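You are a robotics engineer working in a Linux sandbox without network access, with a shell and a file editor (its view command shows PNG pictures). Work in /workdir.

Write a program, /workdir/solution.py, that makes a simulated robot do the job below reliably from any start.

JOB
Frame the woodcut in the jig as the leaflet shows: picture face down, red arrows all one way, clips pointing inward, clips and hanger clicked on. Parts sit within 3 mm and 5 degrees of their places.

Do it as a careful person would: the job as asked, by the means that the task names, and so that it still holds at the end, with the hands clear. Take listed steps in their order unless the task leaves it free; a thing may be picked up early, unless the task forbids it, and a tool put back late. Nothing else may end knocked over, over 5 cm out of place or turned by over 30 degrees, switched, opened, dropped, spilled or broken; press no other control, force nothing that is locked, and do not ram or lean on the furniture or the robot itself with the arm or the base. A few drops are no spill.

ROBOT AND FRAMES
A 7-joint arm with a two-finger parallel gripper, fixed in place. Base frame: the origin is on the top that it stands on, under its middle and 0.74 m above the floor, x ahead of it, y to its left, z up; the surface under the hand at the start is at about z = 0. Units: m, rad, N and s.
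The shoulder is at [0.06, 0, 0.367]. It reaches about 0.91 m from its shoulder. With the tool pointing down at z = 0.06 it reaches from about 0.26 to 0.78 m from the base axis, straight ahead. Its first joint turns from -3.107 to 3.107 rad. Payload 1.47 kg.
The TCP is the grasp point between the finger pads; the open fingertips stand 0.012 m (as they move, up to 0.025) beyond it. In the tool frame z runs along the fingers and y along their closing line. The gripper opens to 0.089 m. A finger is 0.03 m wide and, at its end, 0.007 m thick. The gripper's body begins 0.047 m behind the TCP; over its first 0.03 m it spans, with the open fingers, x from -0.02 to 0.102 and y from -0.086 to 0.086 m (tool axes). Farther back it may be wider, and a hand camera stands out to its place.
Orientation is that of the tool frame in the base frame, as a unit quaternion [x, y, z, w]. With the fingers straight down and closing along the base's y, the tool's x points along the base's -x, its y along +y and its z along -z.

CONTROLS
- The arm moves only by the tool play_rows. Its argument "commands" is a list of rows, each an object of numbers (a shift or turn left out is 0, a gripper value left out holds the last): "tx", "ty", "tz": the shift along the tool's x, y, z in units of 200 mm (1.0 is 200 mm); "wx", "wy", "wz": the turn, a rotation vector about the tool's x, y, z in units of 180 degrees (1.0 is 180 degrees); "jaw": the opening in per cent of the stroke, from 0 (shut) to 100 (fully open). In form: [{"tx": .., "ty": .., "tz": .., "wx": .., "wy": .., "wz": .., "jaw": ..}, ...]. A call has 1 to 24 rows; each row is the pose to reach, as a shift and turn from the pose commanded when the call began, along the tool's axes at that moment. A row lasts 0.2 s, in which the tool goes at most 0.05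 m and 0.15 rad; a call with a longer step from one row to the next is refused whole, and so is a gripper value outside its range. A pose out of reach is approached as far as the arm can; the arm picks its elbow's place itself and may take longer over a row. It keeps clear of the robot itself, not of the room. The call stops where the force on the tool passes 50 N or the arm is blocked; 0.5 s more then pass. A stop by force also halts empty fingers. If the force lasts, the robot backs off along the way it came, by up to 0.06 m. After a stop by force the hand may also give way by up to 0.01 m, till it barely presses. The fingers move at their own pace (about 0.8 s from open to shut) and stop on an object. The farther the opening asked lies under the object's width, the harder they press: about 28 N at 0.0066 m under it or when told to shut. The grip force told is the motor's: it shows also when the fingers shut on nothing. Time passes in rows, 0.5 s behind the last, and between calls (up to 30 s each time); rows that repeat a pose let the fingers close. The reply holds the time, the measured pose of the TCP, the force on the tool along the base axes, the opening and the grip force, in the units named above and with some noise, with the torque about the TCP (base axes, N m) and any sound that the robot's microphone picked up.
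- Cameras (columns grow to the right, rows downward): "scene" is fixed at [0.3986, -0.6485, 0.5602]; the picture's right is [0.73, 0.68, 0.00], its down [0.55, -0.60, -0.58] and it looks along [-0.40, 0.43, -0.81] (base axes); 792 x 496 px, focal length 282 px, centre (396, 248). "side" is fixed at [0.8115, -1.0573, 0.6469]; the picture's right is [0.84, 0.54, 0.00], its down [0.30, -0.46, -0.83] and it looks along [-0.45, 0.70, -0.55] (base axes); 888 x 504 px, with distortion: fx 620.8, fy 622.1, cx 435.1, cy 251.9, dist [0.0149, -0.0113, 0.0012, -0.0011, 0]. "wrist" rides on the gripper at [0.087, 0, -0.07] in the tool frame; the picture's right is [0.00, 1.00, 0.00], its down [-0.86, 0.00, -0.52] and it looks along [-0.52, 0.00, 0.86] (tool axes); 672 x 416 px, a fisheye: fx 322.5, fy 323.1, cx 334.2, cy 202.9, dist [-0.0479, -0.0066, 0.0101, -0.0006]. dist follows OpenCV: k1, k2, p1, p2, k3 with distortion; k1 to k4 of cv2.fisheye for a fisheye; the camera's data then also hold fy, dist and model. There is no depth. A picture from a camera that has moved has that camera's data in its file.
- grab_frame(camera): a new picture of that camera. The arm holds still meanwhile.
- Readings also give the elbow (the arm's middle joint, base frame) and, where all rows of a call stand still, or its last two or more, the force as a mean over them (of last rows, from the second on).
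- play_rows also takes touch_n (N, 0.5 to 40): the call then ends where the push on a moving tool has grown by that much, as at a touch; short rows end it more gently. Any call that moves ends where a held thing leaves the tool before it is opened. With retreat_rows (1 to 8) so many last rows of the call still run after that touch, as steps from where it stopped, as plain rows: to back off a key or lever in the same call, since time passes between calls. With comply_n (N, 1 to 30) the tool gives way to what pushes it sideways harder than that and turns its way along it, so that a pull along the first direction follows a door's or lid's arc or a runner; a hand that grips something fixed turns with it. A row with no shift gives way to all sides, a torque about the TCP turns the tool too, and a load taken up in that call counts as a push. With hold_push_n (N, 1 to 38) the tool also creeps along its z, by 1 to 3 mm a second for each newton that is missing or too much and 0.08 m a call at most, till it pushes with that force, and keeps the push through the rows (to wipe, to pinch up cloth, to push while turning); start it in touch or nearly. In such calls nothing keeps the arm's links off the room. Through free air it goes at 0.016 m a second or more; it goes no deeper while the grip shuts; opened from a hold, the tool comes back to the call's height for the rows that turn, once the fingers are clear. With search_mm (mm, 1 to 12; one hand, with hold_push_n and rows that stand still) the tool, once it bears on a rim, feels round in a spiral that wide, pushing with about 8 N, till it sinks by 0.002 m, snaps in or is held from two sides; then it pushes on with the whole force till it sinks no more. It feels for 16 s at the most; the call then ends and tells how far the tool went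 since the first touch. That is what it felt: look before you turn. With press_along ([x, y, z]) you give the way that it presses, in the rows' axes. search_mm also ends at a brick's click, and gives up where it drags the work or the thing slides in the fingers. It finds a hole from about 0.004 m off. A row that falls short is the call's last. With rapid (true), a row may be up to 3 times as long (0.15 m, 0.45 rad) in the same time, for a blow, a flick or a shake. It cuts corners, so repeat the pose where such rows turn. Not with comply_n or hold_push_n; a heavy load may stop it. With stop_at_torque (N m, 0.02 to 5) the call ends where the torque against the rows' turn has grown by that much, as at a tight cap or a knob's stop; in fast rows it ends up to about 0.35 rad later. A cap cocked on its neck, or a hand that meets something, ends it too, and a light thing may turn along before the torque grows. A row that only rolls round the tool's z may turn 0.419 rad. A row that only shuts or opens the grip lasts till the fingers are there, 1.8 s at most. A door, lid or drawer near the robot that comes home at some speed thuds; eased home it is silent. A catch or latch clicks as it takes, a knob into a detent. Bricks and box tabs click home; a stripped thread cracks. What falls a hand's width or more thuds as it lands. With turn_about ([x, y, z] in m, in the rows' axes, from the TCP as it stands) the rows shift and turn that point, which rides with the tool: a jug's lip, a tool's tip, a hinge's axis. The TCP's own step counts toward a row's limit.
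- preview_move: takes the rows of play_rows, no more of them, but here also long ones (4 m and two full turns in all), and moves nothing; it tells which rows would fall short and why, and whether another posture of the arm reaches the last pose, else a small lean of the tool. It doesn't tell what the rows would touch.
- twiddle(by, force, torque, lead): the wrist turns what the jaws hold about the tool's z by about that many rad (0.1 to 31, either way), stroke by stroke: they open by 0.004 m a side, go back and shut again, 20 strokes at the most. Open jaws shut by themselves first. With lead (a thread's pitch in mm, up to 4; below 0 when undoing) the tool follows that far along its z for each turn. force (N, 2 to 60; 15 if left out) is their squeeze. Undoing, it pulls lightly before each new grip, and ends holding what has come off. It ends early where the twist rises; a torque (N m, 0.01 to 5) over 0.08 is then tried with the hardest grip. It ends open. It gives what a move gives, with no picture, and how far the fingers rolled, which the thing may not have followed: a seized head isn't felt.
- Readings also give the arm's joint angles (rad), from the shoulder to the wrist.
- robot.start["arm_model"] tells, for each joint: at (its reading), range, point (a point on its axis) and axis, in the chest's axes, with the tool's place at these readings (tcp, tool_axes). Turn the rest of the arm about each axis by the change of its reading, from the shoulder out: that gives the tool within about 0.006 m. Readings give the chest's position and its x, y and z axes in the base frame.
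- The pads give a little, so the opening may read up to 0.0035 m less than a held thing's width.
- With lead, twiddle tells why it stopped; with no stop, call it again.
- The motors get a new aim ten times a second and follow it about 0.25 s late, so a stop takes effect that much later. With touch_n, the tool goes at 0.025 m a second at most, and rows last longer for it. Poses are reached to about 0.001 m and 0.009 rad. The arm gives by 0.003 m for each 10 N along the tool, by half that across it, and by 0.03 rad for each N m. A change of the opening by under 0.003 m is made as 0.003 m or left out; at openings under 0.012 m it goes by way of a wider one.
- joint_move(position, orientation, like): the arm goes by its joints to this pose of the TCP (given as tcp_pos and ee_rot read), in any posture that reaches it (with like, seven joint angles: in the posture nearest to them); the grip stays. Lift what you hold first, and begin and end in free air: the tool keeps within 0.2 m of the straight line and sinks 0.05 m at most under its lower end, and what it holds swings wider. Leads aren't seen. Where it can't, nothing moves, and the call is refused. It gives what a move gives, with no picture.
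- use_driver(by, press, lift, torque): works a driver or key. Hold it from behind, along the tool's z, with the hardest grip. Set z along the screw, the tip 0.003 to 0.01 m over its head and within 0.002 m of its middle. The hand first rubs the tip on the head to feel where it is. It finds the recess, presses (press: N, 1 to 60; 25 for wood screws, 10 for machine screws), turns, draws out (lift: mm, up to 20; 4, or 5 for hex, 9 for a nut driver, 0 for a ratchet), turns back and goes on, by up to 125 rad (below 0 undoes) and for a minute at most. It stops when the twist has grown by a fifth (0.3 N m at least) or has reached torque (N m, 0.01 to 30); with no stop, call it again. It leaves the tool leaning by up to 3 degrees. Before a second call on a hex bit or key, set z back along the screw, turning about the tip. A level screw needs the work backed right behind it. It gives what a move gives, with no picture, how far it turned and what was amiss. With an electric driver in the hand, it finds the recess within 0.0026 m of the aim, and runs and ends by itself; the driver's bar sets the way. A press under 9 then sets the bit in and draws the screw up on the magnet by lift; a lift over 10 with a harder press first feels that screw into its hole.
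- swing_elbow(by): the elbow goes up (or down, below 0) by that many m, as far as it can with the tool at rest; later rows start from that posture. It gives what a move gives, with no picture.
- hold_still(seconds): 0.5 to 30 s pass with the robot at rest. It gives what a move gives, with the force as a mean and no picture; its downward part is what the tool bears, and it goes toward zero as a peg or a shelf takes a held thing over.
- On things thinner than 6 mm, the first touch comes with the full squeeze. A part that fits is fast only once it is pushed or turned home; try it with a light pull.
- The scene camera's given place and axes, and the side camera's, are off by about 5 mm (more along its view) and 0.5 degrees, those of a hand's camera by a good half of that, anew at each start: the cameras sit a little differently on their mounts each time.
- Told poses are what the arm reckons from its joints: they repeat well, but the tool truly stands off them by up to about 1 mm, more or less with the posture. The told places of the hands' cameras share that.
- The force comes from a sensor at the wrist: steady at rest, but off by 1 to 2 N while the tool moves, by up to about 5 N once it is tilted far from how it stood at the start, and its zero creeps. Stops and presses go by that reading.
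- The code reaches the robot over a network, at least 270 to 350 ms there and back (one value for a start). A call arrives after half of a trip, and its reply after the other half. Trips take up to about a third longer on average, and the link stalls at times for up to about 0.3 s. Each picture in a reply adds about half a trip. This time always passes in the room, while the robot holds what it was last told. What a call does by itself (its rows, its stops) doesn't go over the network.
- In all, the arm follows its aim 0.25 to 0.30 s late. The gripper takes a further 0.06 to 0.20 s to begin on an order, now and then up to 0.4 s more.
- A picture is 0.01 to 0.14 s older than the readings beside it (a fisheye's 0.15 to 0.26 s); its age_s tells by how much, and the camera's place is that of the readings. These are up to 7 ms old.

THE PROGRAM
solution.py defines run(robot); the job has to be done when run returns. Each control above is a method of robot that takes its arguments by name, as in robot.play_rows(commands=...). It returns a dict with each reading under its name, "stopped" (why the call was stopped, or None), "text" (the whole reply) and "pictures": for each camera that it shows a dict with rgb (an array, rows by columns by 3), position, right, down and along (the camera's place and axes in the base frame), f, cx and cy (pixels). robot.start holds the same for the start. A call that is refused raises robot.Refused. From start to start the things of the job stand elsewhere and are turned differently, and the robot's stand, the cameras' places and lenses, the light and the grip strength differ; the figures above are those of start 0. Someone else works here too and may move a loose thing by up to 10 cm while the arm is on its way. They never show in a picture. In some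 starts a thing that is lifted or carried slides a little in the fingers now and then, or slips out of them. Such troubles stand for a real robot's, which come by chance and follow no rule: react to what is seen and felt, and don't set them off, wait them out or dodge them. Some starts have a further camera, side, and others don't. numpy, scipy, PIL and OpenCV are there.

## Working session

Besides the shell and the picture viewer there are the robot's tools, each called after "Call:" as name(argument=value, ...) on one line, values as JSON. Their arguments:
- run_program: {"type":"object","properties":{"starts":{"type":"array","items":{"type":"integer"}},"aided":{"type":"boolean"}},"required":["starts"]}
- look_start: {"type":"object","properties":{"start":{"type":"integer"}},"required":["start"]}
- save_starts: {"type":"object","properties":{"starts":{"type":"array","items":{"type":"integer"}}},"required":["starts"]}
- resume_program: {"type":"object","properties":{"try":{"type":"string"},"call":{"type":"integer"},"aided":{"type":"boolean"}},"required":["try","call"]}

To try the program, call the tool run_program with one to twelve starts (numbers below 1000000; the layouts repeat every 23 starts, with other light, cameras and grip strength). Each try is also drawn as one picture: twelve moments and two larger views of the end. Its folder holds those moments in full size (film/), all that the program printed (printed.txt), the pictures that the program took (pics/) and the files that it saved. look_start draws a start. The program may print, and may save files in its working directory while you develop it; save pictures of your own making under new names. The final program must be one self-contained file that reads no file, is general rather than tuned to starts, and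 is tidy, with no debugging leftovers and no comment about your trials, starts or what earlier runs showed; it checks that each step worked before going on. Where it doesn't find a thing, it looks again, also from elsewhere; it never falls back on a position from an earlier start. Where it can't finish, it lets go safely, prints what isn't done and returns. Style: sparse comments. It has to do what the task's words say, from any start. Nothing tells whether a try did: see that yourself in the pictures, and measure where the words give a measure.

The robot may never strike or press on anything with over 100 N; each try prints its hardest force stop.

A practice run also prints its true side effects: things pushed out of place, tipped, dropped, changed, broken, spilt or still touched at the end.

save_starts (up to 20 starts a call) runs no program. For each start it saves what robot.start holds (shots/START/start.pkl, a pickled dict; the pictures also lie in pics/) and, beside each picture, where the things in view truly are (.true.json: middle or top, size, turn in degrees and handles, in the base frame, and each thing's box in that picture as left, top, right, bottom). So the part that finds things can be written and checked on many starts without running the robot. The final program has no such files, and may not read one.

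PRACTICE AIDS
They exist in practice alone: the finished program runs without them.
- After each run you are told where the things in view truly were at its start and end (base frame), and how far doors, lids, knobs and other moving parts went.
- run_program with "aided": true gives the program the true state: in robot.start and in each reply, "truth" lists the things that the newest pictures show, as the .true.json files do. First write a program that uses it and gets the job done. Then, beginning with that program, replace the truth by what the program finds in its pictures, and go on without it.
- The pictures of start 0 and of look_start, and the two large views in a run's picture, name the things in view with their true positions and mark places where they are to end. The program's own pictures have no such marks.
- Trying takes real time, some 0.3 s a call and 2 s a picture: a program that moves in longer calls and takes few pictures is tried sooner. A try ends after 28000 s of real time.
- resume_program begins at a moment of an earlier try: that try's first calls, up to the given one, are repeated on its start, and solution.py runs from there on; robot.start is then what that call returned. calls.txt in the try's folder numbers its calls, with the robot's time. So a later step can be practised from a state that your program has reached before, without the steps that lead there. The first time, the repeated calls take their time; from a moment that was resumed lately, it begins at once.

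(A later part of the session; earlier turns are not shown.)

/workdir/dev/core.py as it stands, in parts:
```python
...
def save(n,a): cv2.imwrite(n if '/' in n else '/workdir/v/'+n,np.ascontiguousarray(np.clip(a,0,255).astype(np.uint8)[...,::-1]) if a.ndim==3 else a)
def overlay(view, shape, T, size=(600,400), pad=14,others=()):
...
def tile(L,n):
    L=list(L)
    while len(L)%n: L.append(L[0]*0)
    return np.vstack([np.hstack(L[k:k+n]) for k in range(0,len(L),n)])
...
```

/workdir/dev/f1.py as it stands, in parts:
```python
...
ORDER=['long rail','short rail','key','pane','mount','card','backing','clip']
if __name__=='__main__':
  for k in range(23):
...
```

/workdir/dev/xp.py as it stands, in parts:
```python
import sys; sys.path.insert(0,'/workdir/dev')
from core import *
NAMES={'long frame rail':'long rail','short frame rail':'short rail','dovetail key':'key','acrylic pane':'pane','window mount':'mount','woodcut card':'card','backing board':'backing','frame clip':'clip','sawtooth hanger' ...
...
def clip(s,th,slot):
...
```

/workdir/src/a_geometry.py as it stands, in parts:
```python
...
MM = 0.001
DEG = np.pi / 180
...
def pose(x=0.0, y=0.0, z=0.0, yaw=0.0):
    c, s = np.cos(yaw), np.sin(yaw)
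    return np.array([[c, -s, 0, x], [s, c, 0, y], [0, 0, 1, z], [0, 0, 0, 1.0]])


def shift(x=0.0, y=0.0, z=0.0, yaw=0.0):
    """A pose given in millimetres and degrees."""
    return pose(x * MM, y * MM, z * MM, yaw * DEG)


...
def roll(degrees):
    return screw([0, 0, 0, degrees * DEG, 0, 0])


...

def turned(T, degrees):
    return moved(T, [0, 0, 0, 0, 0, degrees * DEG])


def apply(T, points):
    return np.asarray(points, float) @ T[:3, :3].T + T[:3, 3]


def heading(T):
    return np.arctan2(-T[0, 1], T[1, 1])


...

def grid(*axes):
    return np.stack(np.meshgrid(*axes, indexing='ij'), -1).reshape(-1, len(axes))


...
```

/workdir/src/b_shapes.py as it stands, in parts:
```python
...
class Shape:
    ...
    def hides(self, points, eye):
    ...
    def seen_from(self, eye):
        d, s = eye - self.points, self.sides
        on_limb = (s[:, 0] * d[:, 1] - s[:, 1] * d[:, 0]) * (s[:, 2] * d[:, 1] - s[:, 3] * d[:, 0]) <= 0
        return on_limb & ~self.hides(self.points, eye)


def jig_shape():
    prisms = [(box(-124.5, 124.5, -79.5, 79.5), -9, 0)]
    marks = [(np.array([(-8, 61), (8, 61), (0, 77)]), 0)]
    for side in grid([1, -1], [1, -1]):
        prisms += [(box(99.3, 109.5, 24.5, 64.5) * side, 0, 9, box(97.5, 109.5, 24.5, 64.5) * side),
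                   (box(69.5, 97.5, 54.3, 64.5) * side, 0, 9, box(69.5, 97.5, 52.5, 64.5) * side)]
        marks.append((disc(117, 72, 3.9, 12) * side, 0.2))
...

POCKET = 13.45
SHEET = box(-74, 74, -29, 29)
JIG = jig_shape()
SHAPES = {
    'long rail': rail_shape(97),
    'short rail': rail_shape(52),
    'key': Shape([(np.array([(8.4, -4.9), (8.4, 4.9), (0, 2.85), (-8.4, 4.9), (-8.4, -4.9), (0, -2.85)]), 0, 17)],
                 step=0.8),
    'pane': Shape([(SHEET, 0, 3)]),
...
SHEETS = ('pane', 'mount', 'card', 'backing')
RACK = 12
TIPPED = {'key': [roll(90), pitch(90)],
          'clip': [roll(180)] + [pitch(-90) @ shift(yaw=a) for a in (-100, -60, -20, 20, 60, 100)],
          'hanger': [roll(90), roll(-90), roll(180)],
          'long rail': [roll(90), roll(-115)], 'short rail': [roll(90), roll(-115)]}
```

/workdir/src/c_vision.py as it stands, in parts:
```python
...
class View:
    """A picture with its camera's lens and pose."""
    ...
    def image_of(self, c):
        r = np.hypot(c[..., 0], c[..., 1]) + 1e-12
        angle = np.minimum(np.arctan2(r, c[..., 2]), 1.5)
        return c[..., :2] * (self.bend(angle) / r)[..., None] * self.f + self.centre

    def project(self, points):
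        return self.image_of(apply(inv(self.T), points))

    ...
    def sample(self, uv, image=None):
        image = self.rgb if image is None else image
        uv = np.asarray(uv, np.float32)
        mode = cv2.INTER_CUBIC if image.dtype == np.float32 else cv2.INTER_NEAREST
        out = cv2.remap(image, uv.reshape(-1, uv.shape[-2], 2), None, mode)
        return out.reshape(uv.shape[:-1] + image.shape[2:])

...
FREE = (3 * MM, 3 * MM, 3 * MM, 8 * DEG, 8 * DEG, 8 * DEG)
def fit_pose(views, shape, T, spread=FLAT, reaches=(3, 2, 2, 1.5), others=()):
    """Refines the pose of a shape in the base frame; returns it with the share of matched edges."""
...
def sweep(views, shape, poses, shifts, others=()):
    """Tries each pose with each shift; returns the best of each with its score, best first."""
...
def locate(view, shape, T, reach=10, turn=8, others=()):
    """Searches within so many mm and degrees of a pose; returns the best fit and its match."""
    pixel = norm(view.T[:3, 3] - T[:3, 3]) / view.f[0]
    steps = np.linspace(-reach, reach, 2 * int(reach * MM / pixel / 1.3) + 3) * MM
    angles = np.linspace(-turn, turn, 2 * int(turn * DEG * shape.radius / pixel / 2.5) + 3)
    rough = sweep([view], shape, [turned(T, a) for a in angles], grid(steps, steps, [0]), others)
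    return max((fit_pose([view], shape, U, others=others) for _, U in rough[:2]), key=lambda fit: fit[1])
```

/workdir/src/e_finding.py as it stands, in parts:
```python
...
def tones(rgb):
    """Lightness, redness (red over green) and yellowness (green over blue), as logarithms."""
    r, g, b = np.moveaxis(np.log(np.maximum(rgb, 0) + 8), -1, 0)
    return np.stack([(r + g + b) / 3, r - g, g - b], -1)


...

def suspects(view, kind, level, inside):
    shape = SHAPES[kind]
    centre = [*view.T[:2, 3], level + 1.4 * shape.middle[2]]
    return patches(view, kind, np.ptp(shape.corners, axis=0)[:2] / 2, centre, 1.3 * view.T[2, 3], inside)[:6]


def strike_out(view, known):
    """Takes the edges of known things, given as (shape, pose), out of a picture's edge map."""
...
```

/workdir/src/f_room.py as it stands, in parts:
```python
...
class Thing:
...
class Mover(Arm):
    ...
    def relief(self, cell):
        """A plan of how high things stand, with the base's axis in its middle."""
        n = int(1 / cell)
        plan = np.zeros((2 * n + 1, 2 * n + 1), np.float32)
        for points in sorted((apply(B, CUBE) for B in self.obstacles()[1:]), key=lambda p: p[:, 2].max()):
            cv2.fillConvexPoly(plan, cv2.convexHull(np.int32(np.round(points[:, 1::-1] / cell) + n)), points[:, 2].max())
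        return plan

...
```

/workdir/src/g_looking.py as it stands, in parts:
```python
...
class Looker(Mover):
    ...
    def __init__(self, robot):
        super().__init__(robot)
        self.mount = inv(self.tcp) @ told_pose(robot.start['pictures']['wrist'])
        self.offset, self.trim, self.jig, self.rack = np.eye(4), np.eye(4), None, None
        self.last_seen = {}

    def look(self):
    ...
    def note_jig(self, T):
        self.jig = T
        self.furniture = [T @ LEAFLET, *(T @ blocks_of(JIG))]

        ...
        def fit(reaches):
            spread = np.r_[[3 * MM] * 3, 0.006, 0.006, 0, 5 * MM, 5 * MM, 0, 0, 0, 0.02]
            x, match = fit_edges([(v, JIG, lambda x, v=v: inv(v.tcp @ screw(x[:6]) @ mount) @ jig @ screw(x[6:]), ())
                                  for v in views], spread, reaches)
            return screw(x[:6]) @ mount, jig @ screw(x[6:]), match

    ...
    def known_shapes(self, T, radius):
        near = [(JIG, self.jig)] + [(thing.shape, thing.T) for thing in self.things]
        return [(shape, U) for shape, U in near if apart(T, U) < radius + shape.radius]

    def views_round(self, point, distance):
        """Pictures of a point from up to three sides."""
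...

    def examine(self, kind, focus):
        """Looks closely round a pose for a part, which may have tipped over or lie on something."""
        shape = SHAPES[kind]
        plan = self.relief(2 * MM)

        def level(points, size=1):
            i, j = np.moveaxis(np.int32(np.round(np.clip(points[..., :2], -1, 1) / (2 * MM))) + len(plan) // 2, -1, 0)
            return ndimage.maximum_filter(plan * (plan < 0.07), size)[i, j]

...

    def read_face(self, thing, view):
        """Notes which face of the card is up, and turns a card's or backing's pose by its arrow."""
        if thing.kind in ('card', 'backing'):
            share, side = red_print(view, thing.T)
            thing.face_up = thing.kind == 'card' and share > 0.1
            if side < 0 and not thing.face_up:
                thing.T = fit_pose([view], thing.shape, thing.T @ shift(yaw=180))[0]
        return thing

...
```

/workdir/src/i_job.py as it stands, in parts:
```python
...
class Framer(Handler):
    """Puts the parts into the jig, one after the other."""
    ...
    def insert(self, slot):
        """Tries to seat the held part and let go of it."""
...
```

View /workdir/runs/020_start0/fits0.png

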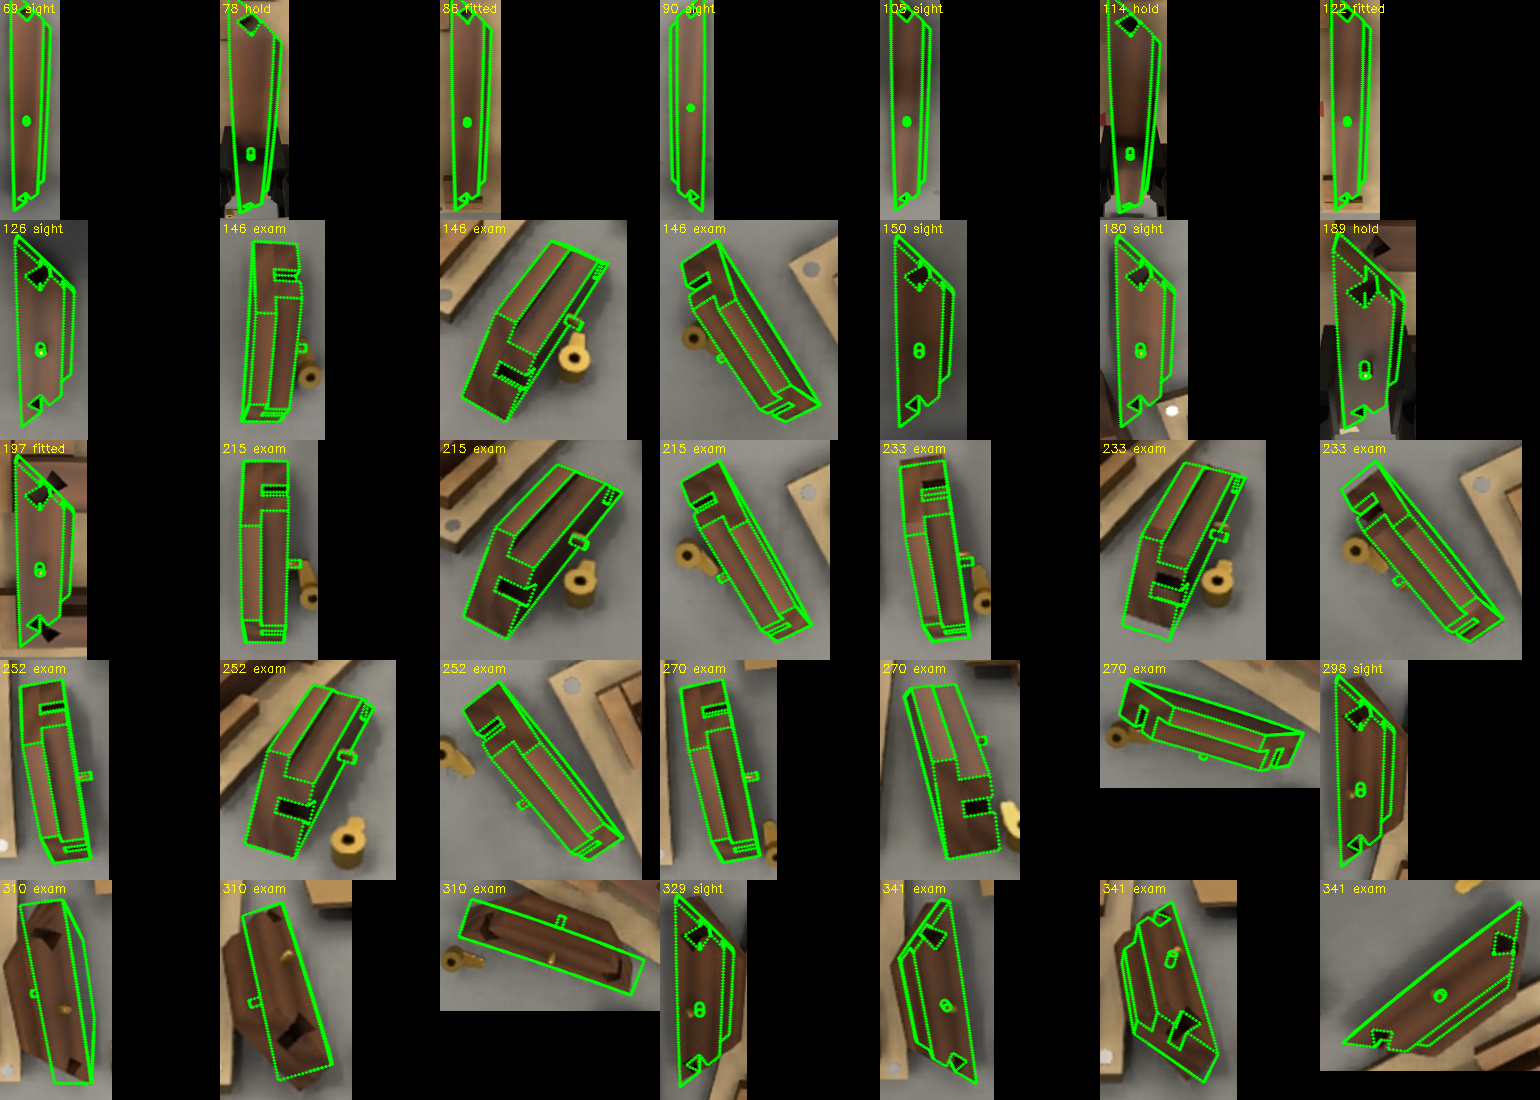

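```bash
cd /workdir; python3 - <<'E'
import re
def sub(f,a,b):
    s=open(f).read(); assert s.count(a)==1,(f,a,s.count(a)); open(f,'w').write(s.replace(a,b))
sub('src/a_geometry.py','''def turned(T, degrees):''','''def all_moved(poses, steps):
    """The same for many poses and steps at once."""
    poses = np.array(np.broadcast_to(poses, (len(steps), 4, 4)))
    poses[:, :3, :3] = Rotation.from_rotvec(steps[:, 3:]).as_matrix() @ poses[:, :3, :3]
    poses[:, :3, 3] += steps[:, :3]
    return poses


def turned(T, degrees):''')
sub('src/a_geometry.py','''def grid(*axes):''','''def sphere(n):
    z, a = np.linspace(-1, 1, n), 2.39996 * np.arange(n)
    return np.c_[np.sqrt(1 - z * z) * np.cos(a), np.sqrt(1 - z * z) * np.sin(a), z]


def grid(*axes):''')
sub('src/b_shapes.py','''        return on_limb & ~self.hides(self.points, eye)
''','''        return on_limb & ~self.hides(self.points, eye)

    @cached_property
    def aspects(self):
        """For each bearing, a sample of the edge points seen from there (about the middle) and their tangents."""
        seen = [np.flatnonzero(self.seen_from(self.middle + 0.17 * d)) for d in BEARINGS]
        some = np.array([k[np.linspace(0, len(k) - 1, 60).astype(int)] for k in seen])
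        return np.float32(np.concatenate([self.points[some] - self.middle, self.tangents[some]], 1).swapaxes(1, 2))
''')
sub('src/b_shapes.py','''POCKET = 13.45
''','''BEARINGS = sphere(400)
POCKET = 13.45
''')
s=open('src/c_vision.py').read()
s+='''

def agreement(views, shape, poses, blur):
    """How well each of many poses of a shape's middle lays its edges within blur pixels of the pictures'."""
    scores = np.zeros(len(poses))
    for view in views:
        edges = [cv2.dilate(e, np.ones((2 * blur + 1,) * 2)) for e in view.edges] if blur else view.edges
        edges = np.array([cv2.blur(e, (blur | 1,) * 2) - 0.5 * cv2.blur(e, (41, 41)) for e in edges])
        for first in range(0, len(poses), 1000):
            C = np.float32(inv(view.T) @ poses[first:first + 1000])
            bearing = np.argmax(-(C[:, None, :3, 3] @ C[:, :3, :3])[:, 0] @ np.float32(BEARINGS.T), 1)
            points, (a, b, c) = np.split((C[:, :3, :3] @ shape.aspects[bearing]).swapaxes(0, 1), 2, 2)
            x, y, z = points + C[:, :3, 3].T[..., None]
            u, v = np.int32(view.image_of(np.stack([x, y, z], -1)) + 0.5).transpose(2, 0, 1)
            way = np.int32(np.arctan2(x * c - a * z, b * z - y * c) / (15 * DEG) + 12.5) % 12
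            scores[first:first + 1000] += edges[way, v.clip(0, edges.shape[1] - 1), u.clip(0, edges.shape[2] - 1)].mean(1)
    return scores / len(views)


def hunt(views, shape, poses, random):
    """Lets the best of many guesses at a shape's middle climb to better poses; returns those that differ."""
    poses = poses[np.argsort(-agreement(views, shape, poses, 4))]
    for blur, count, size in ((4, 400, 2), (3, 400, 1.5), (2, 300, 1.2), (2, 200, 1), (1, 150, 0.7), (1, 100, 0.5), (0, 60, 0.3)):
        turn = size * MM / shape.radius
        steps = random.normal(size=(count, 30, 6)) * ([size * MM] * 3 + [turn] * 3)
        steps[..., 3:] += random.normal(size=(count, 30, 1)) * poses[:count, None, :3, 0] * size * 0.05
        steps[:, 0] = 0
        trials = all_moved(np.repeat(poses[:count], 30, 0), steps.reshape(-1, 6))
        scores = agreement(views, shape, trials, blur).reshape(count, 30)
        poses = trials[30 * np.arange(count) + scores.argmax(1)][np.argsort(-scores.max(1))]
    distinct = []
    for T in poses @ pose(*-shape.middle):
        if all(norm(apply(T - U, shape.corners), axis=1).max() > 4 * MM for U in distinct):
            distinct.append(T)
    return distinct
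'''
open('src/c_vision.py','w').write(s)
s=open('src/g_looking.py').read()
a=s.index('    def examine('); b=s.index('    def read_face(')
s=s[:a]+'''    def guesses(self, kind, focus, views, level):
        """Many poses of a part's middle, each let down onto what is there, where the pictures show something."""
        shape, centre, random, n = SHAPES[kind], apply(focus, SHAPES[kind].middle), self.random, 60000
        if shape.small:
            points = grid(np.arange(-45, 46), np.arange(-45, 46), [0]).reshape(91, 91, 3) * 2 * MM + centre
            points[..., 2] = level(points) + 7 * MM
            busy = sum(np.abs(view.sample(view.project(points), cv2.GaussianBlur(view.edges.max(0) ** 2, (0, 0), 9))) ** 0.5
                       for view in views)
            peaks = np.argwhere(busy == ndimage.maximum_filter(busy, 9))
            seeds = [(pose(*points[i, j]), 3, 1000) for i, j in sorted(peaks, key=lambda p: -busy[tuple(p)])[:6]]
        else:
            seeds = [(pose(*centre, heading(focus)), 16, 12)] * 3
            seeds += [(T, 6, 5) for view in views for _, T in suspects(view, kind, level(centre), lambda p: True)[:2]]
        places, spread, turn = (np.array(column)[random.integers(len(seeds), size=n)] for column in zip(*seeds))
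        rests = np.array([np.eye(4)] * 2 + TIPPED.get(kind, []))
        leans = random.normal(size=(n, 6)) * [0, 0, 0, 25 * DEG, (25 if shape.small else 9) * DEG, 0]
        steps = random.normal(size=(n, 6)) * (np.outer(spread, [MM, MM, 0, 0, 0, 0]) + np.outer(turn, [0, 0, 0, 0, 0, DEG]))
        steps[::2, 5] += np.pi
        poses = all_moved(places, steps) @ all_moved(rests[random.integers(len(rests), size=n)], leans * (random.random((n, 1)) < 0.6))
        body = np.float32(np.r_[shape.points[::1 + len(shape.points) // 60], shape.corners[::1 + len(shape.corners) // 30]] - shape.middle)
        for some in np.split(poses, 20):
            points = body @ some[:, :3, :3].swapaxes(1, 2) + some[:, None, :3, 3]
            some[:, 2, 3] += (level(points) - points[..., 2]).max(1)
        return poses

    def examine(self, kind, focus):
        """Looks closely round a pose for a part, which may have tipped over or lie on something."""
        def level(points):
            cells = np.int32(np.clip(points[..., :2], -1, 1) / (2 * MM) + len(plan) / 2)
            return plan[cells[..., 0], cells[..., 1]]

        shape, plan = SHAPES[kind], self.relief(2 * MM)
        plan, centre = ndimage.minimum_filter(plan * (plan < 0.07), 3), apply(focus, shape.middle)
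        views = self.views_round([*centre[:2], level(centre)], 100 if shape.small else 150)
        if not views:
            return False
        for view in views:
            strike_out(view, self.known_shapes(focus, 0.25))
        fits = []
        for T in hunt(views, shape, self.guesses(kind, focus, views, level), self.random)[:8]:
            others = self.known_shapes(T, shape.radius + 0.02)
            T, match = fit_pose(views, shape, T, FREE, (3, 2, 2, 1.5), others)
            fits.append((match * sweep(views, shape, [T], np.zeros((1, 3)), others)[0][0], T))
        self.fits = fits
        certainty, T = max(fits, key=lambda fit: fit[0])
        if certainty < 0.08:
            return False
        thing = Thing(kind, T @ roll(180) @ shift(z=-2 * shape.middle[2] / MM) if kind in TWO_FACED and T[2, 2] < -0.5 else T)
        if thing.tilt < 4:
            thing.T = pose(*thing.T[:2, 3], max(0, thing.T[2, 3]), heading(thing.T))
        self.things.append(self.read_face(thing, views[0]))
        return True

'''+s[b:]
s=s.replace("        self.last_seen = {}\n","        self.last_seen, self.random = {}, np.random.default_rng(0)\n")
open('src/g_looking.py','w').write(s)
sub('src/b_shapes.py',"RACK = 12\n","TWO_FACED = ('key', 'pane', 'mount', 'card')\nRACK = 12\n")
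E
cat > dev/e1.py <<'E'
# offline examine on saved pictures
import sys,glob,time; sys.path.insert(0,'/workdir/dev')
from core import *
from xp import NAMES
def load(f):
    d=pickle.load(open(f,'rb')); a=Framer.__new__(Framer); a.jig=d['jig']; a.furniture=d['furniture']; a.held=a.hold=None; a.random=np.random.default_rng(0); a.things=[]; a.last_seen={}
    for k,T,fi in d['things']: t=Thing(k,T); t.fitted=fi; a.things.append(t)
    V=[]
    for w in d['views']: v=View.__new__(View); v.__dict__.update(w); v.rgb=v.rgb.astype(np.float32); V.append(v)
    a.views_round=lambda *x:V
    return a,d,V
if __name__=='__main__':
    L=[]
    for f in [f for p in sys.argv[1:] for f in sorted(glob.glob('/workdir/runs/'+p))]:
        a,d,V=load(f); t=time.time(); o=a.examine(d['kind'],d['focus']); sh=SHAPES[d['kind']]
        c,T=max(a.fits,key=lambda x:x[0]); m=apply(T,sh.middle)
        tr=sorted((round(norm(np.array(x['centre'])-m)/MM,1),x['tilt']) for x in d['truth'] or [] if NAMES.get(x['name'])==d['kind'])[:1]
        print(f[14:-4],d['kind'],o,round(time.time()-t),'s',np.array([x[0] for x in a.fits][:6]),'tilt',round(Thing(d['kind'],T).tilt),'true',[(float(x),y) for x,y in tr])
        im=overlay(V[0],sh,T,(200,200)); cv2.putText(im,f[14:-4].replace('_start','/').replace('exam','')+f' {c:.2f}',(2,12),0,.4,(255,255,0)); L.append(im)
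    save('a.png',tile(L,7))
E
python3 dev/e1.py '020*/exam*.pkl'
```

```text
020_start0/exam146 short rail True 3 s [0.42] tilt 90 true [(0.2, 90)]
020_start0/exam170 short rail True 3 s [0.41 0.41] tilt 0 true [(1.0, 0)]
020_start0/exam215 short rail True 3 s [0.35 0.36 0.36 0.37] tilt 90 true [(0.6, 90)]
020_start0/exam233 short rail True 2 s [0.39 0.39] tilt 90 true [(0.5, 90)]
020_start0/exam252 short rail True 3 s [0.38 0.38 0.38 0.38 0.16 0.16] tilt 90 true [(0.4, 90)]
020_start0/exam270 short rail True 2 s [0.43] tilt 90 true [(0.5, 90)]
020_start0/exam288 short rail True 3 s [0.29 0.29 0.29] tilt 33 true [(0.3, 34)]
020_start0/exam310 short rail True 2 s [0.3] tilt 34 true [(0.5, 34)]
020_start0/exam322 short rail True 2 s [0.3 0.3] tilt 34 true [(0.5, 34)]
020_start0/exam341 short rail True 2 s [0.3] tilt 33 true [(0.6, 34)]
020_start0/exam360 short rail True 2 s [0.3] tilt 19 true [(1.2, 19)]
020_start0/exam607 card True 2 s [0.52 0.53 0.53] tilt 16 true [(0.9, 164)]
020_start4/exam106 long rail True 3 s [0.53] tilt 0 true [(0.8, 0)]
020_start4/exam272 key True 2 s [0.28 0.28 0.28] tilt 0 true [(0.9, 0)]
020_start4/exam566 clip True 2 s [0.55 0.56] tilt 1 true [(1.3, 0)]
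```

```bash
cd /workdir; cat > dev/e2.py <<'E'
import sys,glob,time; sys.path.insert(0,'/workdir/dev')
from core import *
def ld(f):
    d=pickle.load(open(f,'rb')); v=View.__new__(View); v.__dict__.update(d['view']); v.rgb=v.rgb.astype(np.float32); return d,v
def raw(v,sh,T,size):
    class N: pass
    import core
    c=cv2.circle; cv2.circle=lambda *a:None
    try: return overlay(v,sh,T,size,8)
    finally: cv2.circle=c
if __name__=='__main__':
    L=[];M=[]
    for f in ['020_start0/sight768','020_start4/sight620','020_start0/hold778','020_start4/hold630']:
        d,v=ld('/workdir/runs/'+f+'.pkl'); sh=SHAPES['hanger']; T=d['T'] if 'sight' in f else v.tcp@d['T']
        T,m=locate(v,sh,T,3,3); L.append(raw(v,sh,T,(260,360))); M.append(overlay(v,sh,T,(260,360),8))
    save('a.png',tile(L+M,4))
E
python3 dev/e2.py
```

```text
(no output)
```

View /workdir/v/a.png

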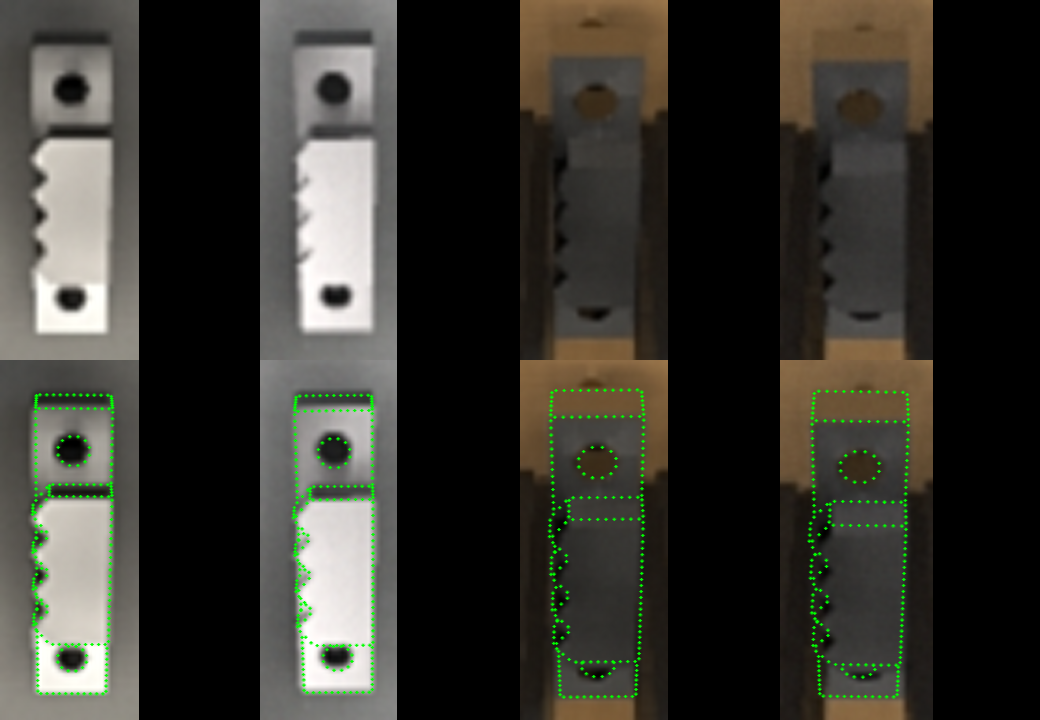

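```bash
cd /workdir; python3 - <<'E'
s=open('src/e_finding.py').read()
s=s.replace('''def suspects(''','''def teeth_side(view, T):
    """On which side of the hanger's long axis its edge ripples clearly, or 0."""
    x = np.arange(-9.8, 10, 0.35)
    cells = grid(x, [-5, -4.2, -3.4, 3.4, 4.2, 5], [9.5]) * MM
    slope = np.gradient(tones(view.sample(view.project(apply(T, cells))))[:, 0].reshape(-1, 6), axis=0)
    minus, plus = np.abs((np.hanning(len(x)) * np.exp(2j * np.pi * x / 5.6)) @ slope).reshape(2, 3).max(1)
    teeth_side.v=minus,plus
    return np.sign(plus - minus) * (max(minus, plus) > 2 * min(minus, plus) + 0.03)


def suspects(''')
open('src/e_finding.py','w').write(s)
E
cat > dev/e3.py <<'E'
from e2 import *
from e1 import load
for f in ['020_start0/sight768','020_start4/sight620','020_start0/hold778','020_start4/hold630']:
    d,v=ld('/workdir/runs/'+f+'.pkl'); sh=SHAPES['hanger']; T=d['T'] if 'sight' in f else v.tcp@d['T']
    for a in (0,180):
        U,m=locate(v,sh,T@shift(yaw=a),3,3); print(teeth_side(v,U),np.round(teeth_side.v,3),end=' ')
    print()
for f in ['020_start0/exam146','020_start0/exam310','020_start0/exam607','020_start4/exam106','020_start4/exam272','020_start4/exam566']:
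  for known in (1,0):
    out=[]
    for kind in ['key','clip','hanger','pane','short rail']:
        a,d,V=load('/workdir/runs/'+f+'.pkl')
        if known: a.examine(d['kind'],d['focus'])
        elif kind==d['kind']: out.append(0); continue
        a.examine(kind,d['focus']); out.append(max(x[0] for x in a.fits))
    print(f,known,np.array(out))
E
cd dev; python3 e3.py
```

```text
-1.0 [3.54 0.19] 1.0 [0.19 3.53] 
-1.0 [1.07 0.08] 1.0 [0.07 1.04] 
-1.0 [2.75 0.11] 1.0 [0.1  2.85] 
-1.0 [2.45 0.08] 1.0 [0.08 2.55] 
020_start0/exam146 1 [0.06 0.06 0.04 0.05 0.03]
020_start0/exam146 0 [0.14 0.08 0.1  0.05 0.  ]
020_start0/exam310 1 [0.06 0.09 0.04 0.05 0.03]
020_start0/exam310 0 [0.12 0.12 0.06 0.09 0.  ]
020_start0/exam607 1 [0.02 0.03 0.02 0.01 0.01]
020_start0/exam607 0 [0.07 0.13 0.06 0.49 0.14]
020_start4/exam106 1 [0.01 0.02 0.02 0.07 0.03]
020_start4/exam106 0 [0.08 0.08 0.07 0.06 0.32]
020_start4/exam272 1 [0.07 0.14 0.1  0.15 0.03]
020_start4/exam272 0 [0.   0.15 0.19 0.19 0.03]
020_start4/exam566 1 [0.01 0.01 0.01 0.01 0.  ]
020_start4/exam566 0 [0.08 0.   0.05 0.01 0.  ]
```

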